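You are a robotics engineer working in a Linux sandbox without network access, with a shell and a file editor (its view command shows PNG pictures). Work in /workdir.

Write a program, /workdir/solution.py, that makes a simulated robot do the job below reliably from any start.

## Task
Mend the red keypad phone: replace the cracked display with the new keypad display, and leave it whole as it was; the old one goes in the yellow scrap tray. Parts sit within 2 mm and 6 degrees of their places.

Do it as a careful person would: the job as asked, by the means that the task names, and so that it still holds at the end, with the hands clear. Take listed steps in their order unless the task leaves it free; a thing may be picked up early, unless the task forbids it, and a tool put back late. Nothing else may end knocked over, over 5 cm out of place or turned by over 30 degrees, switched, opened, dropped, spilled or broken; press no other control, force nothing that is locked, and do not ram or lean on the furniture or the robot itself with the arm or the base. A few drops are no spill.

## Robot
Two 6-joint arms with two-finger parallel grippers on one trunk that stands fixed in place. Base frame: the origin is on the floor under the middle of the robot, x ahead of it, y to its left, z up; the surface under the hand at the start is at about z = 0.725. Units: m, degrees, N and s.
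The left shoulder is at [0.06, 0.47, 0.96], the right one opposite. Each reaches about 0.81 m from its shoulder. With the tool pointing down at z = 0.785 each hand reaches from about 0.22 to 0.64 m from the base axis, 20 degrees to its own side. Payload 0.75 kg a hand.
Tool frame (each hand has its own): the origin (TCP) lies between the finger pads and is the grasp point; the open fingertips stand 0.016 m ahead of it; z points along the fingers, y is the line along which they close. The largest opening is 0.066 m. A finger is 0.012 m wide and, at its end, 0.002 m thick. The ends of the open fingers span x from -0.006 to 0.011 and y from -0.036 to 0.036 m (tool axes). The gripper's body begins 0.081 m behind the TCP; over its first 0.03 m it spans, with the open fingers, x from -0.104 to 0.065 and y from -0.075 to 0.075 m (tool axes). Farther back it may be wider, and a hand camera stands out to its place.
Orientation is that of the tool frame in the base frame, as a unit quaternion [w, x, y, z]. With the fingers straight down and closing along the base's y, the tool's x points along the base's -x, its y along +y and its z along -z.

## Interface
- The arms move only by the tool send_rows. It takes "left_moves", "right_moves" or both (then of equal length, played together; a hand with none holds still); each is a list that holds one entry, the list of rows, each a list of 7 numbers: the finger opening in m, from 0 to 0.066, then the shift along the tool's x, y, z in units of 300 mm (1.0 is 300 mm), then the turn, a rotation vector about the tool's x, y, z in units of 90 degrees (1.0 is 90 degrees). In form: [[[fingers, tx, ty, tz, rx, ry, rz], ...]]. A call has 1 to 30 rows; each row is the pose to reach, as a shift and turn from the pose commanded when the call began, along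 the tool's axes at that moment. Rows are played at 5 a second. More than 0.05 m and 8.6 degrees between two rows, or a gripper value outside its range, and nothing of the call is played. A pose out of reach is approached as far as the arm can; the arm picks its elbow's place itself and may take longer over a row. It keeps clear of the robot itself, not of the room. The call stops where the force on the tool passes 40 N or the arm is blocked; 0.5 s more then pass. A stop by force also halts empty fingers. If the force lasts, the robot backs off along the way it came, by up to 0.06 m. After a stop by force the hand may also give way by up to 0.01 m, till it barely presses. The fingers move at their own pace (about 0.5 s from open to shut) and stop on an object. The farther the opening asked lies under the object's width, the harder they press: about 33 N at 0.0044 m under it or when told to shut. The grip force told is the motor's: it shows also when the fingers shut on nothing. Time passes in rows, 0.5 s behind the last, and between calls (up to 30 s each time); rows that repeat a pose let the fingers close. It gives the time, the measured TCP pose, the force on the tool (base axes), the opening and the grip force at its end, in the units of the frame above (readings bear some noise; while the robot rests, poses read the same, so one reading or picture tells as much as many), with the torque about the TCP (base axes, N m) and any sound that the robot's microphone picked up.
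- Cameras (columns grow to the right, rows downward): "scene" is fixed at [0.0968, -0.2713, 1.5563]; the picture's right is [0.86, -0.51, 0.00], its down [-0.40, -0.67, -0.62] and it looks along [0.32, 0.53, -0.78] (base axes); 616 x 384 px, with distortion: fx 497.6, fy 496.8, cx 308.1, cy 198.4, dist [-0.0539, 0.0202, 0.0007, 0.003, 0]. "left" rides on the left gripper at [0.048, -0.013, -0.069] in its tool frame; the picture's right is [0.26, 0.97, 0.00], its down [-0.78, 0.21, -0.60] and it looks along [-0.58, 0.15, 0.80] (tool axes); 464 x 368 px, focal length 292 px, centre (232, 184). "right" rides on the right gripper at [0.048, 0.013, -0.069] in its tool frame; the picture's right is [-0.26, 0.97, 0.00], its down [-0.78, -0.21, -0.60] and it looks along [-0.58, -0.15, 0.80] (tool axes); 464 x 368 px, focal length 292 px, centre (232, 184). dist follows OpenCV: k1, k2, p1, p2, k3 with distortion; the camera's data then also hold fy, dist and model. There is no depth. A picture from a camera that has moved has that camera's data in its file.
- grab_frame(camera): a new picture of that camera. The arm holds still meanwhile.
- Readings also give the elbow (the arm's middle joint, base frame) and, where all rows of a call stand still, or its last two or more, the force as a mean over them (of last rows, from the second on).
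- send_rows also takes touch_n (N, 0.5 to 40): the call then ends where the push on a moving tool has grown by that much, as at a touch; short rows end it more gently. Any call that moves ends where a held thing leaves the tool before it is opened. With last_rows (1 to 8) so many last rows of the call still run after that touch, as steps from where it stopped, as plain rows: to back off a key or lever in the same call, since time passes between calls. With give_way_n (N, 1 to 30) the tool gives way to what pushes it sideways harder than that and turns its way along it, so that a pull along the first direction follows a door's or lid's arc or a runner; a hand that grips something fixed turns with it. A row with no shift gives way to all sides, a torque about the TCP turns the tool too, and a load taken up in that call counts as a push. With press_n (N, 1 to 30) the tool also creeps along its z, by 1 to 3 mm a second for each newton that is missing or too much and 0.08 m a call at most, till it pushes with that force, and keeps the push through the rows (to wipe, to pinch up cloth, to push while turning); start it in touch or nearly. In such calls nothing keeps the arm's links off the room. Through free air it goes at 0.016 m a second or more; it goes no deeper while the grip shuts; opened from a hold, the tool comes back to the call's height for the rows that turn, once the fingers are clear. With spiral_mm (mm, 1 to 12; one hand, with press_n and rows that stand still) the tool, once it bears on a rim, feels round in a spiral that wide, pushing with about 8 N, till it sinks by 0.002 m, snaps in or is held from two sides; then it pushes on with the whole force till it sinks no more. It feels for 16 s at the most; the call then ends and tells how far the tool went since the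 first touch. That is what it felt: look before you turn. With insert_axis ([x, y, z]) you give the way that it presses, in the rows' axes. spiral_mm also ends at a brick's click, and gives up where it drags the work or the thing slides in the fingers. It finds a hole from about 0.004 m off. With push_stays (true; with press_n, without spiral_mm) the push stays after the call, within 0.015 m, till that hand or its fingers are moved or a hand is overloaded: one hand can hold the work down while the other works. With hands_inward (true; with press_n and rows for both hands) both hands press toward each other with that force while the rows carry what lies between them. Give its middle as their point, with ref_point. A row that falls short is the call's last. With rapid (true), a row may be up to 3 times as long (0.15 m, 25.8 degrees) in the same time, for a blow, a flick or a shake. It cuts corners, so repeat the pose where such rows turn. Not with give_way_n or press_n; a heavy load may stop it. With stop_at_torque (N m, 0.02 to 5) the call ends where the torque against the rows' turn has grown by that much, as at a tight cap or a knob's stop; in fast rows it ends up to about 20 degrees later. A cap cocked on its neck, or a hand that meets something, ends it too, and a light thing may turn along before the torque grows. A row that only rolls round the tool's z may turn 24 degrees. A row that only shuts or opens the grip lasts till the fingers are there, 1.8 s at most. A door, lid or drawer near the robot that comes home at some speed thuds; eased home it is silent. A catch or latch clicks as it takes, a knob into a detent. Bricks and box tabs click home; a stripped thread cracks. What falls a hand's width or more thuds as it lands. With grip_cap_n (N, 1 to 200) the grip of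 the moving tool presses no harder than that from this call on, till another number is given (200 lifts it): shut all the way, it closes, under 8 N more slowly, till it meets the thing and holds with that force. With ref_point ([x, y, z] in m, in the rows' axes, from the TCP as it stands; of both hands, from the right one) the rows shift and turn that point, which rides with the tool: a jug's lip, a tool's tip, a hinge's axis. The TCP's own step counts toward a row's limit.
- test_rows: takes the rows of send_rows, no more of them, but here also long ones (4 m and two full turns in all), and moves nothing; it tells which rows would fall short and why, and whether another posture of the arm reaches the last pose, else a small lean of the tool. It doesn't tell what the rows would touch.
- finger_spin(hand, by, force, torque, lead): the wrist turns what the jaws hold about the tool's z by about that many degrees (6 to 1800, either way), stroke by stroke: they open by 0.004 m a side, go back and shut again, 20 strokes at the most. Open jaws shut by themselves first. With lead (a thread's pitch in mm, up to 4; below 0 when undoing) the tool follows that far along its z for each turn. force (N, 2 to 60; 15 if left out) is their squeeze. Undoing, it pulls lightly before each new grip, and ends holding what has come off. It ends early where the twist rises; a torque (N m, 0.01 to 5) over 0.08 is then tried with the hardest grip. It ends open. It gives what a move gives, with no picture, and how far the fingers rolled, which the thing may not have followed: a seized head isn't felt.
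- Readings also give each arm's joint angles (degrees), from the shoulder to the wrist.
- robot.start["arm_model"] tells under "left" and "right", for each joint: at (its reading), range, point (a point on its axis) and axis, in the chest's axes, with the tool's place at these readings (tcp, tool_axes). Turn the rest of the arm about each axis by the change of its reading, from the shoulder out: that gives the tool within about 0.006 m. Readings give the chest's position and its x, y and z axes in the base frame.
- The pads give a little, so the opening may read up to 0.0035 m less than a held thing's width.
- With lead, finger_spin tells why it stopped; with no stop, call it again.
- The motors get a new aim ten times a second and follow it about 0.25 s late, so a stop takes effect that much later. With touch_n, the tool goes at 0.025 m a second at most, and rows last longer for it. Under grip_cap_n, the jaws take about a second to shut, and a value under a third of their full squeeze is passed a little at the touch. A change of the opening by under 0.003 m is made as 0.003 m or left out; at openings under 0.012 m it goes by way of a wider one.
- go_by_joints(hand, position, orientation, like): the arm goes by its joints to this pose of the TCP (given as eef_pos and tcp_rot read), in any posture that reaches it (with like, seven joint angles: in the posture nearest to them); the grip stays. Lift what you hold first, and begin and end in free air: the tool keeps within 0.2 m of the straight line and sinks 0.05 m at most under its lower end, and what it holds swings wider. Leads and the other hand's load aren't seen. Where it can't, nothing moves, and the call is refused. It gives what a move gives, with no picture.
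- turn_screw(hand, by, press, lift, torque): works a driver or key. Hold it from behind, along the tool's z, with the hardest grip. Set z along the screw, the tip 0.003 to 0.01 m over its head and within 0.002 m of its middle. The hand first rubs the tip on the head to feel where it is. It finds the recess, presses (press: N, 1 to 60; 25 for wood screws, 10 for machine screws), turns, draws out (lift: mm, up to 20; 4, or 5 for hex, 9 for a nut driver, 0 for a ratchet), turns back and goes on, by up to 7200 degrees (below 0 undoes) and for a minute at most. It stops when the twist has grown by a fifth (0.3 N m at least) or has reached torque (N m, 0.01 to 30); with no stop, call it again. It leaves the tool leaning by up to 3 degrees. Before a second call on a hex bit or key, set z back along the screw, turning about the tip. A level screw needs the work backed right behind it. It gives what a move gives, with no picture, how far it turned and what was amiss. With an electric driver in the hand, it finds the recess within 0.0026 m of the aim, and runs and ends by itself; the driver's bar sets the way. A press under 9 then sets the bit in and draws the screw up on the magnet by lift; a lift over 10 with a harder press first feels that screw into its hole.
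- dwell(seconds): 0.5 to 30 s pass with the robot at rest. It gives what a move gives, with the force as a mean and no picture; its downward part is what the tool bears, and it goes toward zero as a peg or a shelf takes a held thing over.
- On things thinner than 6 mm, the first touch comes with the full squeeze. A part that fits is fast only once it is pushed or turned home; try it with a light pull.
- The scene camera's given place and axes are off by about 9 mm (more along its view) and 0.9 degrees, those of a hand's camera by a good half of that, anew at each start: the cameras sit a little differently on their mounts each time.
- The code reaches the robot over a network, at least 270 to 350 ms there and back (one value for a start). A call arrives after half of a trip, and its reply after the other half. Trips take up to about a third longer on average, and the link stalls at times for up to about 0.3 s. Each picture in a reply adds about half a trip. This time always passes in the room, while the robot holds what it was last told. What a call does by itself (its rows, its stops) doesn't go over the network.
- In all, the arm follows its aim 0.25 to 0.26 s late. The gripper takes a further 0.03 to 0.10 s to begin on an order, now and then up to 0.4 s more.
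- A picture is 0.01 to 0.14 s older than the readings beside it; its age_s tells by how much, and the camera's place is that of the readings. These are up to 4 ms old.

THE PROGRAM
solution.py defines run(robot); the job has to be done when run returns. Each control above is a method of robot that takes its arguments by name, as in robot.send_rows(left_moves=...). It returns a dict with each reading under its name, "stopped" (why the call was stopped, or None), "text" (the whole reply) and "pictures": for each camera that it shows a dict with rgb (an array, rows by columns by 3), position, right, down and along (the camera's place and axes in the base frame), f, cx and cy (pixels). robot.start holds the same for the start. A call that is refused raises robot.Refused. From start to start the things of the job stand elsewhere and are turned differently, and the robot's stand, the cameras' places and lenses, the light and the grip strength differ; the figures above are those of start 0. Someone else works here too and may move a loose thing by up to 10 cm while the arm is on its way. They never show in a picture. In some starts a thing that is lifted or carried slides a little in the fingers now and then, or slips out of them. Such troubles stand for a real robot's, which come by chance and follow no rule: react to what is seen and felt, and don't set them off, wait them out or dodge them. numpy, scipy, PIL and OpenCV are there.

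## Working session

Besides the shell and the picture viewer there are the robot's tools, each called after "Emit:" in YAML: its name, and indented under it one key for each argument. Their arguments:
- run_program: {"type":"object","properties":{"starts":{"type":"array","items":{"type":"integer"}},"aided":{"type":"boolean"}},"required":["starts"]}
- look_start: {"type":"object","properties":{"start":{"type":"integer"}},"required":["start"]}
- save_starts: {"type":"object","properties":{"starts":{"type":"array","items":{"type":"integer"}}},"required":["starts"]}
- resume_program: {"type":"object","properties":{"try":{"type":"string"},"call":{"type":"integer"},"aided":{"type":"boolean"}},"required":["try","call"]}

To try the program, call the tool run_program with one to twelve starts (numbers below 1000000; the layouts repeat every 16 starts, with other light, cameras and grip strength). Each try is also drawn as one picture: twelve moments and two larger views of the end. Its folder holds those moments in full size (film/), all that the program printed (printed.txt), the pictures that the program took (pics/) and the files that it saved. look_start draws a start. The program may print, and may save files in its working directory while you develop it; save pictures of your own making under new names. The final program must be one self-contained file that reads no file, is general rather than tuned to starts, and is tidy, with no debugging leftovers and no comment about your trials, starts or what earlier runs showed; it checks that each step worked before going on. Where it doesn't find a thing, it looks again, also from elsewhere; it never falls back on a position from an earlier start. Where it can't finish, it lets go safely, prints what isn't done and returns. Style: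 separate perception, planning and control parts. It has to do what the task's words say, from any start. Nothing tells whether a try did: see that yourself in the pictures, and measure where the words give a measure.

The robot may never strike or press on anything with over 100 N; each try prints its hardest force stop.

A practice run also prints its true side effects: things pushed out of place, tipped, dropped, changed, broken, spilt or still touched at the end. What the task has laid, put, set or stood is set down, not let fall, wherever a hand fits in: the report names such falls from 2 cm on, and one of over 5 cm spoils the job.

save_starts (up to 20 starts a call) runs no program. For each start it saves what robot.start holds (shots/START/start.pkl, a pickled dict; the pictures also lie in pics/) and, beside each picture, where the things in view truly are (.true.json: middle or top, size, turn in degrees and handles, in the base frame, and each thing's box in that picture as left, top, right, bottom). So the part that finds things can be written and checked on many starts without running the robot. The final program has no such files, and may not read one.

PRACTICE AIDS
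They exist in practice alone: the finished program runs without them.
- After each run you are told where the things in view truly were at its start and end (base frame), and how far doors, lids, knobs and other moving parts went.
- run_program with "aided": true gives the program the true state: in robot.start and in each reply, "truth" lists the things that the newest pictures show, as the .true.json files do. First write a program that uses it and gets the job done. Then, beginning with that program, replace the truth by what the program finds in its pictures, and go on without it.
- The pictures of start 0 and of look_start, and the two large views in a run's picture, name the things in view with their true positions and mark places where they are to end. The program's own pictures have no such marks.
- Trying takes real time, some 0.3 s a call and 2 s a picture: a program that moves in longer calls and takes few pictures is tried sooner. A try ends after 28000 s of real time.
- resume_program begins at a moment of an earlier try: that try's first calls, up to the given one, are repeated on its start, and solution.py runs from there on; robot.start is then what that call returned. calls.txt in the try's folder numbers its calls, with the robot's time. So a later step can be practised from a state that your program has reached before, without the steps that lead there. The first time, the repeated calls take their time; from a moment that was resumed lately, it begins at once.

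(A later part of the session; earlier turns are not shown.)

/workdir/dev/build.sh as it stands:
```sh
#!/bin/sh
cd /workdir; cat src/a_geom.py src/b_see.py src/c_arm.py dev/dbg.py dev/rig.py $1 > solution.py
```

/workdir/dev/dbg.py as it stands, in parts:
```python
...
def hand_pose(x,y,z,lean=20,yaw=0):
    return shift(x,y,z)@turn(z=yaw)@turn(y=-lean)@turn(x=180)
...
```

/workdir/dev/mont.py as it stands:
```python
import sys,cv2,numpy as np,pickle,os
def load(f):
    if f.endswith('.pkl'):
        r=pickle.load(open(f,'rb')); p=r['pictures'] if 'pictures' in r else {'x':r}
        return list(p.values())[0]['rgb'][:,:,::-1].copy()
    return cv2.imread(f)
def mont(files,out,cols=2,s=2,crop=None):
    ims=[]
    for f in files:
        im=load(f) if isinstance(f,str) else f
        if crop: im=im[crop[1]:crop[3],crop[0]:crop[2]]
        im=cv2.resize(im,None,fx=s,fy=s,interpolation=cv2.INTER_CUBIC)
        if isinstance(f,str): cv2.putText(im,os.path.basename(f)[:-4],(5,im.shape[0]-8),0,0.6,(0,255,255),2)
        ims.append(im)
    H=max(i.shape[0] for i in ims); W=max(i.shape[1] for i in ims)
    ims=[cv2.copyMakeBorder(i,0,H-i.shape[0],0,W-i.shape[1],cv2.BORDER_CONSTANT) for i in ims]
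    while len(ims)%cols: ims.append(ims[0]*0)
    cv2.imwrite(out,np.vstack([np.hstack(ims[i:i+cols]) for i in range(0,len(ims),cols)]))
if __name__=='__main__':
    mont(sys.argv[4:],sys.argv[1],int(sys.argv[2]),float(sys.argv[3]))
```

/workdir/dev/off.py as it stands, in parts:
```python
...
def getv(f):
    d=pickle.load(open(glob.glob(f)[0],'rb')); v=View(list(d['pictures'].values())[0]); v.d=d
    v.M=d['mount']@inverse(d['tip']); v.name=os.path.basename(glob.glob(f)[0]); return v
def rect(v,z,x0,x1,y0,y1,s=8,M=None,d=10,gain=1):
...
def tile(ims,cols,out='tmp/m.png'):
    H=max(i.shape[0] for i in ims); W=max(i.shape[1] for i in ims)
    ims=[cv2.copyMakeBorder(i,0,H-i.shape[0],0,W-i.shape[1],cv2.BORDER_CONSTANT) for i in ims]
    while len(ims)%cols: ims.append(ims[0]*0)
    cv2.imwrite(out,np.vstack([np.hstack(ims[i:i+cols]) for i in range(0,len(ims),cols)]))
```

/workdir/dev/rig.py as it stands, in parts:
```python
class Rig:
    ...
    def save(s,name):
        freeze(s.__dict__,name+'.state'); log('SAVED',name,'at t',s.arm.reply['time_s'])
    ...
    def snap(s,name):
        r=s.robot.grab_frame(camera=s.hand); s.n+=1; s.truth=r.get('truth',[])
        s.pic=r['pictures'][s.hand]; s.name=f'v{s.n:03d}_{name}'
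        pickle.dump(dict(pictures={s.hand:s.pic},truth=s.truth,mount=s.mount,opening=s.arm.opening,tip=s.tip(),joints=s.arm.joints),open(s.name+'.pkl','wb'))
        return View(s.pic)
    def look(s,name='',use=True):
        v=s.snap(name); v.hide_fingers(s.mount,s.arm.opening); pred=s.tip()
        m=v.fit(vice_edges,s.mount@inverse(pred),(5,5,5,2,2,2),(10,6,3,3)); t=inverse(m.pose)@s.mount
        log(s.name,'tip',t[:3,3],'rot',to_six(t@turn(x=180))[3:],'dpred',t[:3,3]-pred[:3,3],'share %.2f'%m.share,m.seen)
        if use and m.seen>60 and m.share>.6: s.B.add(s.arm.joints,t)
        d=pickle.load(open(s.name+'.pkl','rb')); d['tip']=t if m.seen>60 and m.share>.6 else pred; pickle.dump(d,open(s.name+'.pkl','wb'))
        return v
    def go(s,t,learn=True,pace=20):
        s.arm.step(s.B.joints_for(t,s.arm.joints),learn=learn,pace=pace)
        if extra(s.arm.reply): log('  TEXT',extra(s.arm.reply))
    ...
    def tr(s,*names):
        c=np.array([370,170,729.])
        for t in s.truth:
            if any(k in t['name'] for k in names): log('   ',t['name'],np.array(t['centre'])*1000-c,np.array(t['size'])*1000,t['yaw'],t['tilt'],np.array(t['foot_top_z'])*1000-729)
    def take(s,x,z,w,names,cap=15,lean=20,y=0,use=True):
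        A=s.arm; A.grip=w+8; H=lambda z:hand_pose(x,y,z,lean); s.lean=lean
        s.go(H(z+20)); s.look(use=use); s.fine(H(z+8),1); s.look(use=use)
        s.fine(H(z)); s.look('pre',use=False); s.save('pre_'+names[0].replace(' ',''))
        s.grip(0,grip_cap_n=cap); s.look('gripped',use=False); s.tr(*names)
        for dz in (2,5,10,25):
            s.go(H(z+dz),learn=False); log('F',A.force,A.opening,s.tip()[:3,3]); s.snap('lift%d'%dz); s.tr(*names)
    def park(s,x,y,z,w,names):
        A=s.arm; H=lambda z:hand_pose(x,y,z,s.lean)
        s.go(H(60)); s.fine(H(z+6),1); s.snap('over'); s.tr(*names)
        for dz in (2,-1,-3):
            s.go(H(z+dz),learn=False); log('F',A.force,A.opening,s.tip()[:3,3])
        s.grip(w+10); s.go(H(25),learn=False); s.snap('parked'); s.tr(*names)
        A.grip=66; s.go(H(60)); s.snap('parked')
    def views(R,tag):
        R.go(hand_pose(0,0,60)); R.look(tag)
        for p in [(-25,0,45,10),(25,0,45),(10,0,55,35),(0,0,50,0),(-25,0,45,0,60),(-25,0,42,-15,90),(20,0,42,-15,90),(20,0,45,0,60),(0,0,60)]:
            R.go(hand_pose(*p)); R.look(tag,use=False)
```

View /workdir/tmp/m.png

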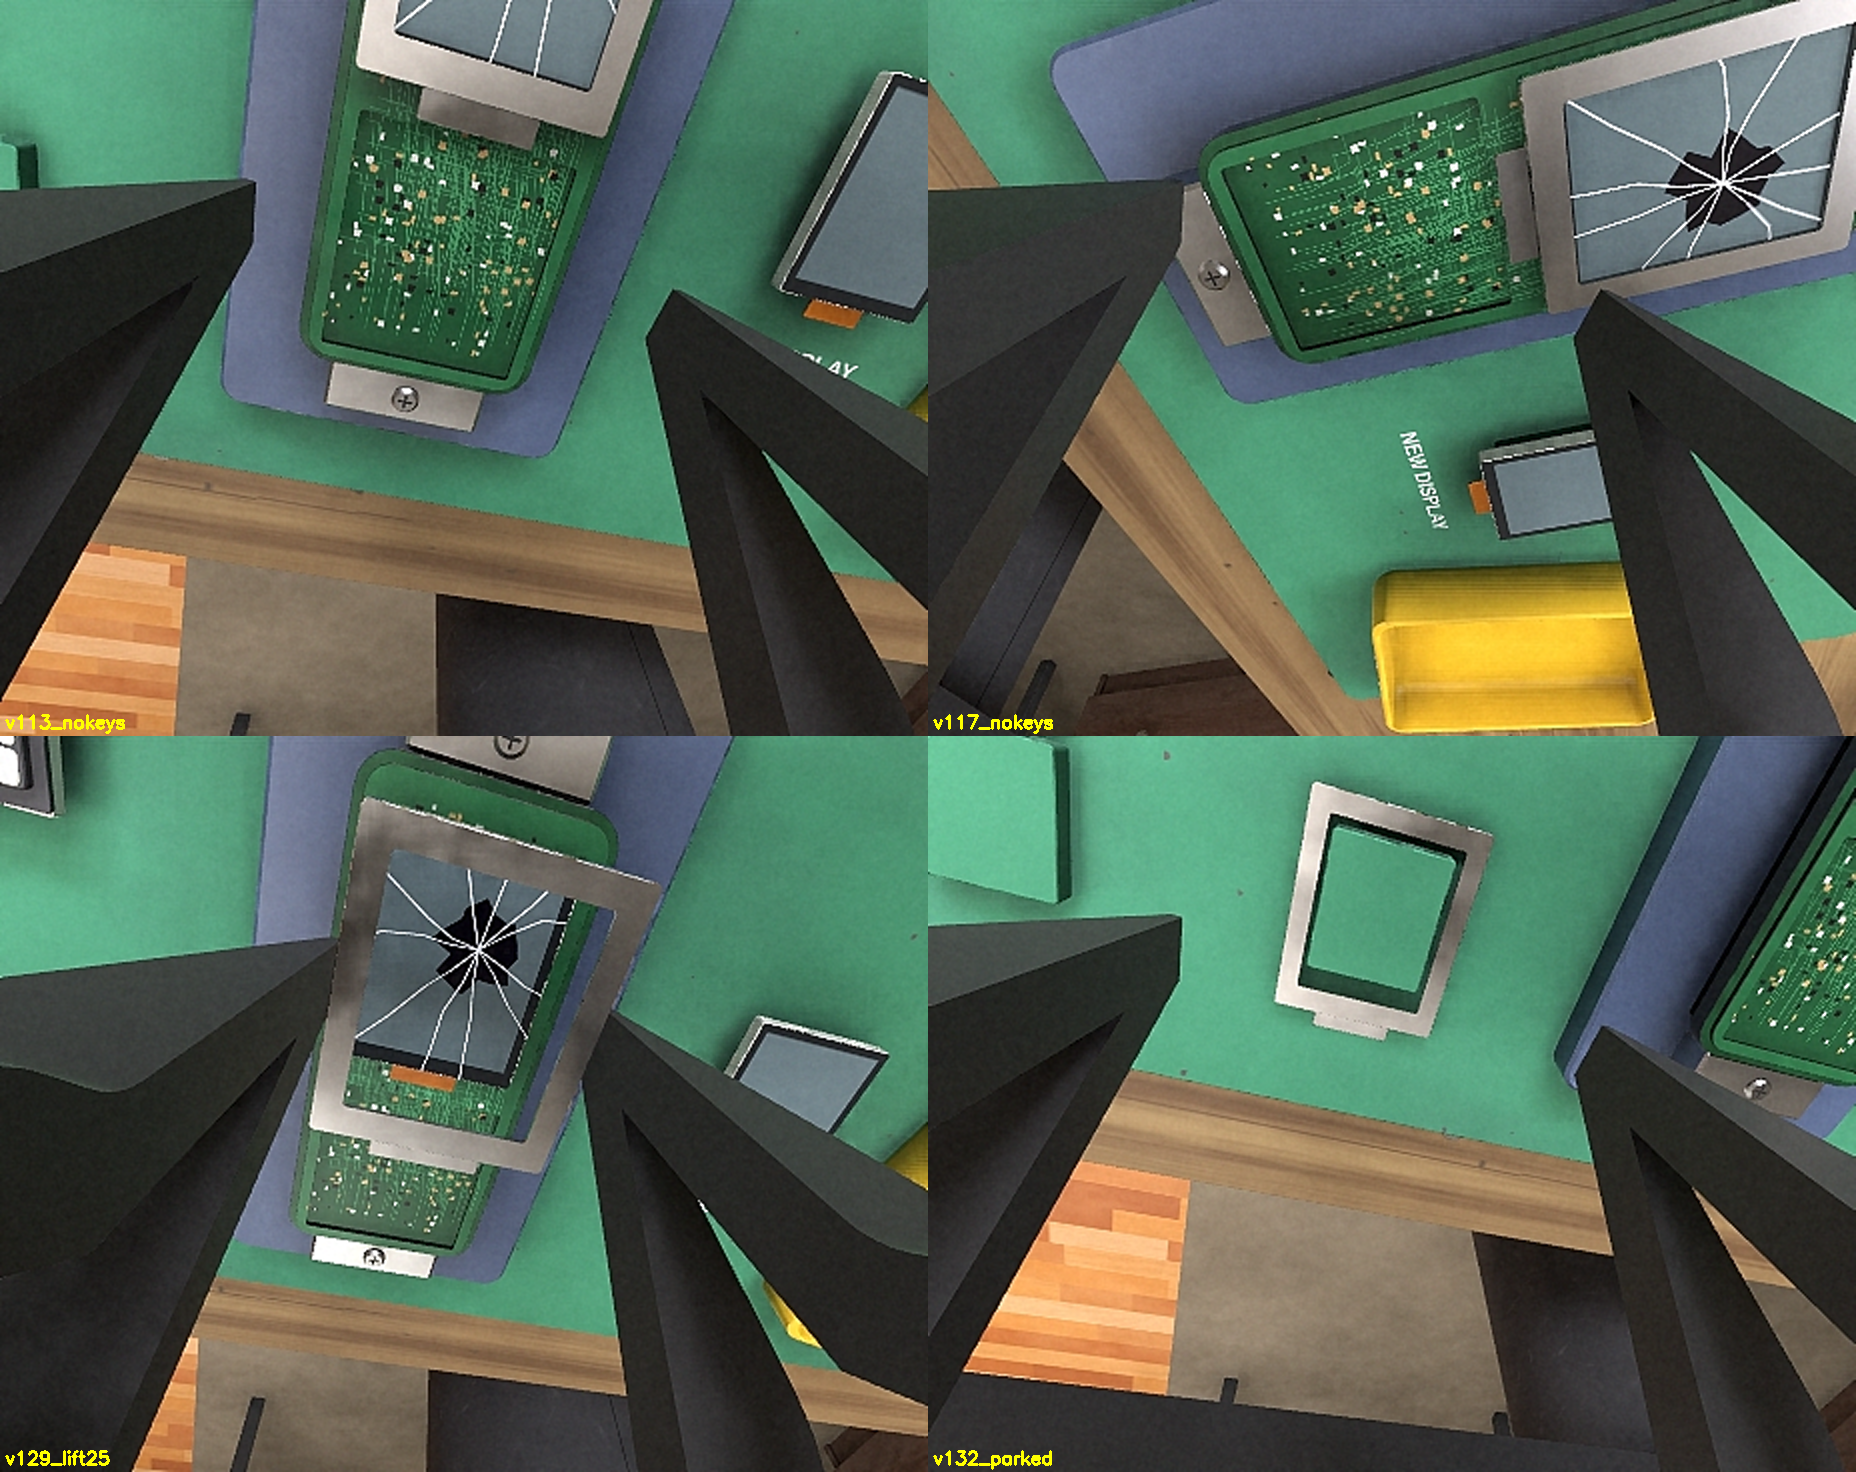

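View /workdir/tmp/m2.png

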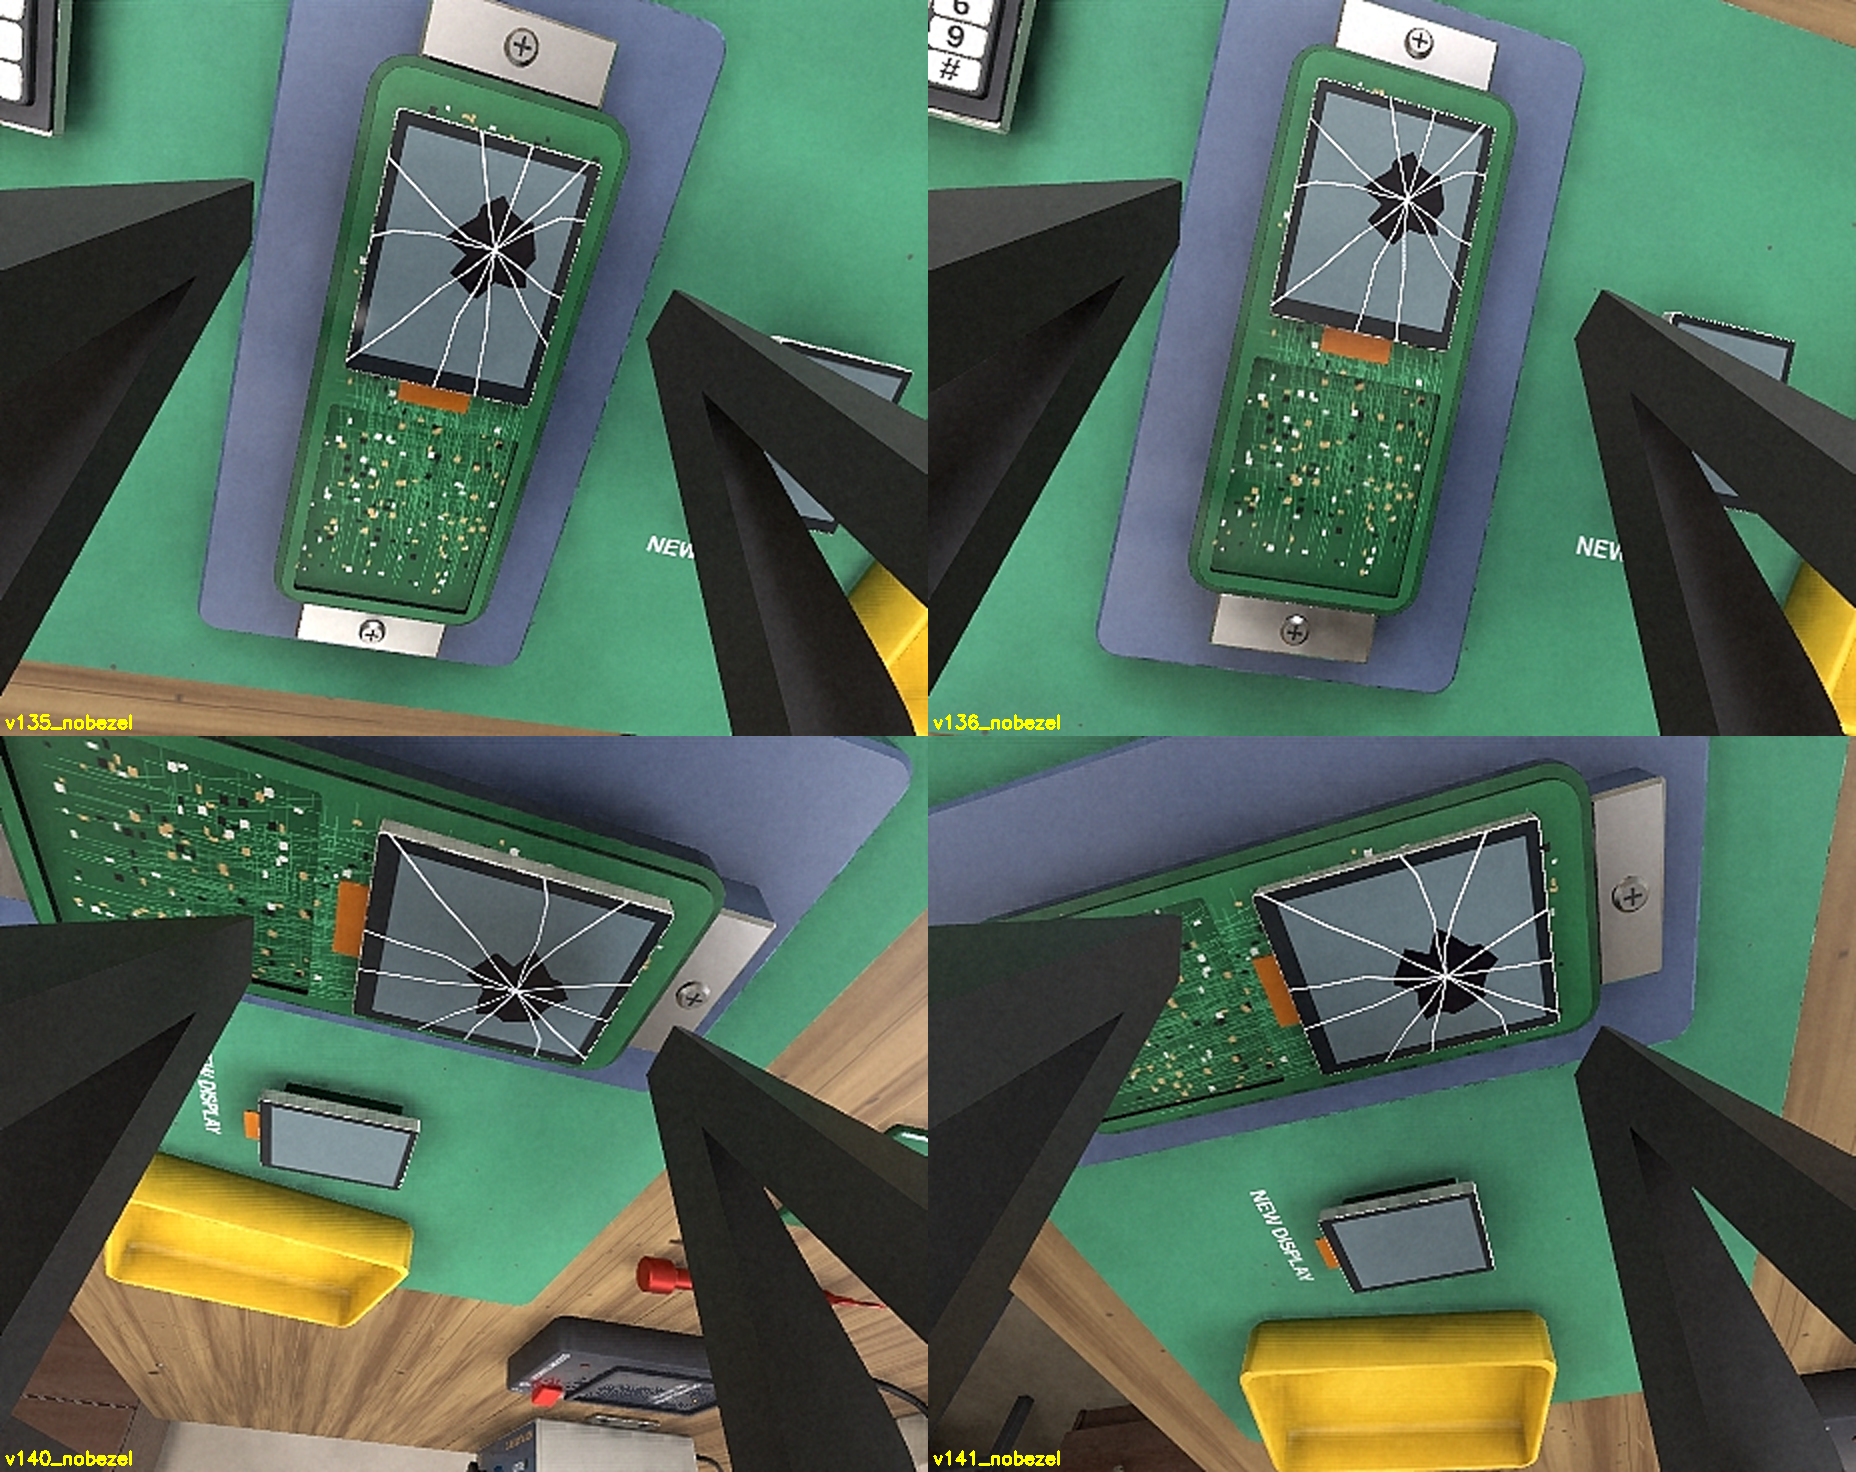

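```bash
cd /workdir && cat > dev/e14.py <<'E'
def run(robot):
    R=Rig(robot,'left',load='/workdir/runs/016_start3/nobezel.state'); A=R.arm; R.n=200
    robot.go_by_joints(hand='right',position=[.33,-.33,1.0],orientation=[0,0,1,0])
    R.take(24,29.6,36,['cracked'],lean=12)
    R.go(hand_pose(-20,-170,60,12)); R.snap('tray')
    R.park(-22,-184,7.5,36,['cracked'])
    R.views('empty'); R.save('empty')
    for p in [(0,-60,70),(0,-95,50),(0,-95,40,0,60),(0,-95,40,35)]:
        R.go(hand_pose(*p)); R.look('new',use=False)
    R.take(0,10,36,['new keypad'],lean=12,y=-95,use=False)
    R.go(hand_pose(0,-95,60,12)); R.go(hand_pose(24,0,50,12)); R.look('newover',use=False); R.tr('new keypad'); R.save('newover')
E
dev/build.sh dev/e14.py
```

```text
(no output)
```

Emit:
resume_program:
  try: "016_start3"
  call: 160
  aided: true

```text
start 3: the program ran to its end; ended at 310 s after 79 calls; force stops 0; side effects: kp display is still touched; picture: runs/017_start3/film.png
truly, at the start (base frame, m): new keypad display middle [0.367, 0.075, 0.738], turned -90.0 degrees; grey keypad middle [0.342, 0.17, 0.763], turned -90.0 degrees; keypad phone body middle [0.37, 0.17, 0.753], turned -90.0 degrees; steel display bezel middle [0.391, 0.17, 0.76], turned -90.0 degrees; red front cover middle [0.37, 0.17, 0.76], turned -90.0 degrees; cracked display middle [0.391, 0.17, 0.758], turned -90.0 degrees; scrap top [0.345, -0.014, 0.733], turned -102.0 degrees; yellow scrap tray middle [0.345, -0.014, 0.74], turned -102.0 degrees; phone vice middle [0.37, 0.17, 0.742], turned -90.0 degrees; green repair mat middle [0.37, 0.17, 0.73], turned -90.0 degrees; spare battery middle [0.55, 0.265, 0.727], turned -84.0 degrees; charger switch middle [0.525, -0.15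, 0.747], turned to -12.0 degrees (shut -12.0, open 12.0); red screwdriver middle [0.57, 0.013, 0.732], turned -86.0 degrees; stand rest middle [0.653, 0.592, 0.764], turned to 0.0 degrees (shut -15.0, open 30.0); battery charger middle [0.57, -0.12, 0.737], turned -90.0 degrees; spare battery middle [0.562, 0.18, 0.727], turned -93.0 degrees
truly, at the end (base frame, m): new keypad display middle [0.392, 0.168, 0.78], turned -90.0 degrees; white key board middle [0.421, 0.27, 0.739], turned -90.0 degrees; grey keypad middle [0.42, 0.27, 0.743], turned -89.0 degrees; keypad phone body middle [0.369, 0.17, 0.753], turned -90.0 degrees; steel display bezel middle [0.315, 0.269, 0.731], turned -90.0 degrees; red front cover middle [0.416, 0.356, 0.733], turned -90.0 degrees; phone vice middle [0.369, 0.17, 0.742], turned -90.0 degrees; green repair mat middle [0.37, 0.17, 0.73], turned -90.0 degrees; spare battery middle [0.562, 0.18, 0.727], turned -93.0 degrees; yellow scrap tray middle [0.345, -0.014, 0.74], turned -102.0 degrees; spare battery middle [0.55, 0.265, 0.727], turned -84.0 degrees; spare battery middle [0.574, 0.095, 0.727], turned -88.0 degrees; red screwdriver middle [0.57, 0.013, 0.732], turned -86.0 degrees; yellow cleaning sponge middle [0.665, 0.215, 0.733]; battery charger middle [0.57, -0.12, 0.737], turned -90.0 degrees; charger switch middle [0.525, -0.15, 0.747], turned to -12.0 degrees (shut -12.0, open 12.0)
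truly, parts that move: charger switch turns from -12 (shut) to 12 (open) degrees: -12 at the start, -12 to -12 on the way, -12 at the end; stand rest turns from -15 (shut) to 30 (open) degrees: 0 at the start, 0 to 0 on the way, 0 at the end
```

```bash
cd /workdir && cut -c1-170 runs/017_start3/log.txt | grep -v "_empty"; tail -1 runs/017_start3/calls.txt
```

```text
v201_ tip [24.22 -0.65 50.22] rot [  0.08 -11.81   0.11] dpred [ 0.4 -0.   0.3] share 1.00 120
fine 1 [-0.15 -0.32  0.8 ]
v202_ tip [23.85  0.52 36.65] rot [  0.05 -12.06   0.04] dpred [-0.3   0.2  -0.15] share 0.84 97
fine 1 [ 0.35 -0.25 -0.07]
v203_pre tip [23.93  0.31 29.79] rot [  0.05 -12.03  -0.16] dpred [0.28 0.06 0.13] share 0.84 95
SAVED pre_cracked at t 215.9
grip 0 op 35.2 13.5 F [-1.5  1.1 -0.4] [23.49  0.15 29.76] []
v204_gripped tip [23.6   0.26 29.85] rot [  0.02 -11.97   0.02] dpred [0.1 0.1 0.1] share 0.81 82
    cracked display [21.  1. 29.] [36. 51.  5.] -90.0 0 [27. 32.]
F [ 1.2 -0.2 -2. ] 35.2 [23.49  0.14 29.96]
    cracked display [21.  0. 29.] [36. 51.  5.] -90.0 0 [27. 32.]
F [ 1.7 -1.3 -1.1] 35.2 [24.03 -0.57 34.21]
    cracked display [21.  0. 33.] [36. 51.  5.] -90.0 0 [31. 36.]
F [-1.2  2.1 -0.7] 35.2 [23.07  1.4  38.34]
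    cracked display [20.  2. 38.] [36. 51.  5.] -90.0 0 [35. 41.]
F [-0.2 -0.7 -0.9] 35.2 [23.9  -0.97 54.27]
    cracked display [21. -1. 54.] [36. 51.  5.] -90.0 0 [51. 56.]
fine 1 [ 0.03 -0.35  0.57]
    cracked display [ -23. -183.   11.] [36. 51.  5.] -90.0 0 [ 9. 14.]
F [-1.5  4.3  1. ] 35.2 [ -23.29 -182.84    8.82]
F [ 0.4 -1.3  1.7] 35.2 [ -22.12 -184.83    7.59]
F [-1.9  3.7  1.4] 35.2 [ -22.46 -184.82    7.59]
grip 46 op 46.1 0.1 F [-1.4  1.8  1.4] [ -21.92 -184.93    7.7 ] []
    cracked display [ -24. -185.    6.] [36. 51.  5.] -90.0 0 [4. 9.]
SAVED empty at t 273.0
v223_new tip [ -1.22 -60.27  68.71] rot [ -0.14 -19.84   0.06] dpred [ 0.65 -0.22 -0.01] share 1.00 85
v224_new tip [ -1.24 -96.12  46.59] rot [  0.3  -20.03   0.17] dpred [ 0.3  -3.04 -1.2 ] share 0.94 30
v225_new tip [ -0.62 -96.73  41.26] rot [-0.04  0.22 59.79] dpred [-0.  0. -0.] share 0.00 0
v226_new tip [  1.98 -98.47  36.86] rot [  0.11 -34.99  -0.2 ] dpred [ 1.43 -3.12 -2.18] share 0.96 26
v227_ tip [ -1.03 -94.03  30.83] rot [ -0.09 -11.84  -0.03] dpred [-0.28 -0.19 -0.08] share 0.41 7
fine 1 [0.33 0.25 0.16]
v228_ tip [ -0.09 -95.37  17.79] rot [  0.06 -11.86   0.2 ] dpred [ 0.23 -0.12 -0.06] share 0.53 8
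fine 3 [-0.19 -0.16 -0.31]
v229_pre tip [  0.21 -95.    10.23] rot [  0.19 -12.18  -0.16] dpred [ 0.01 -0.16 -0.08] share 0.29 4
SAVED pre_newkeypad at t 295.6
grip 0 op 35.2 13.1 F [-0.3 -0.1  0. ] [  0.19 -94.94  10.41] []
v230_gripped tip [  0.09 -95.06  10.36] rot [  0.18 -12.15  -0.23] dpred [-0.1  -0.11 -0.06] share 0.50 8
    new keypad display [ -2. -95.  10.] [36. 51.  5.] -90.0 2 [ 7. 13.]
F [ 1.  -0.7 -0.8] 35.2 [ -0.94 -95.7   10.81]
    new keypad display [ -3. -96.  11.] [36. 51.  5.] -90.0 1 [ 8. 14.]
F [ 0.6 -0.2 -0.3] 35.2 [ -0.13 -93.92  13.3 ]
    new keypad display [ -3. -94.  13.] [36. 51.  5.] -90.0 2 [10. 16.]
F [-1.1  1.  -0.9] 35.2 [ -0.92 -93.09  19.48]
    new keypad display [ -4. -93.  19.] [36. 51.  5.] -90.0 2 [16. 22.]
F [-0.5  1.2 -1.7] 35.2 [ -0.57 -94.53  34.22]
    new keypad display [ -3. -94.  34.] [36. 51.  5.] -90.0 2 [31. 37.]
v235_newover tip [25.64 -1.75 50.89] rot [ -0.47 -12.15  -0.19] dpred [ 0.08 -0.13 -0.08] share 1.00 111
    new keypad display [22. -2. 51.] [36. 51.  5.] -90.0 1 [48. 54.]
SAVED newover at t 309.9
239 310.2 s grab_frame
```

```bash
cd /workdir
python3 dev/mont.py tmp/m.png 2 2 runs/017_start3/v2{15,20,28,35}*.pkl; cat > tmp/p1.py <<'E'
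exec(open('/workdir/dev/off.py').read())
tile([rect(getv('runs/017_start3/v%03d*'%k),z,-62,62,-30,30,9,gain=1.4) for k,z in ((214,28),(215,28),(216,28))],3,'tmp/m2.png')
E
python3 tmp/p1.py
```

```text
(no output)
```

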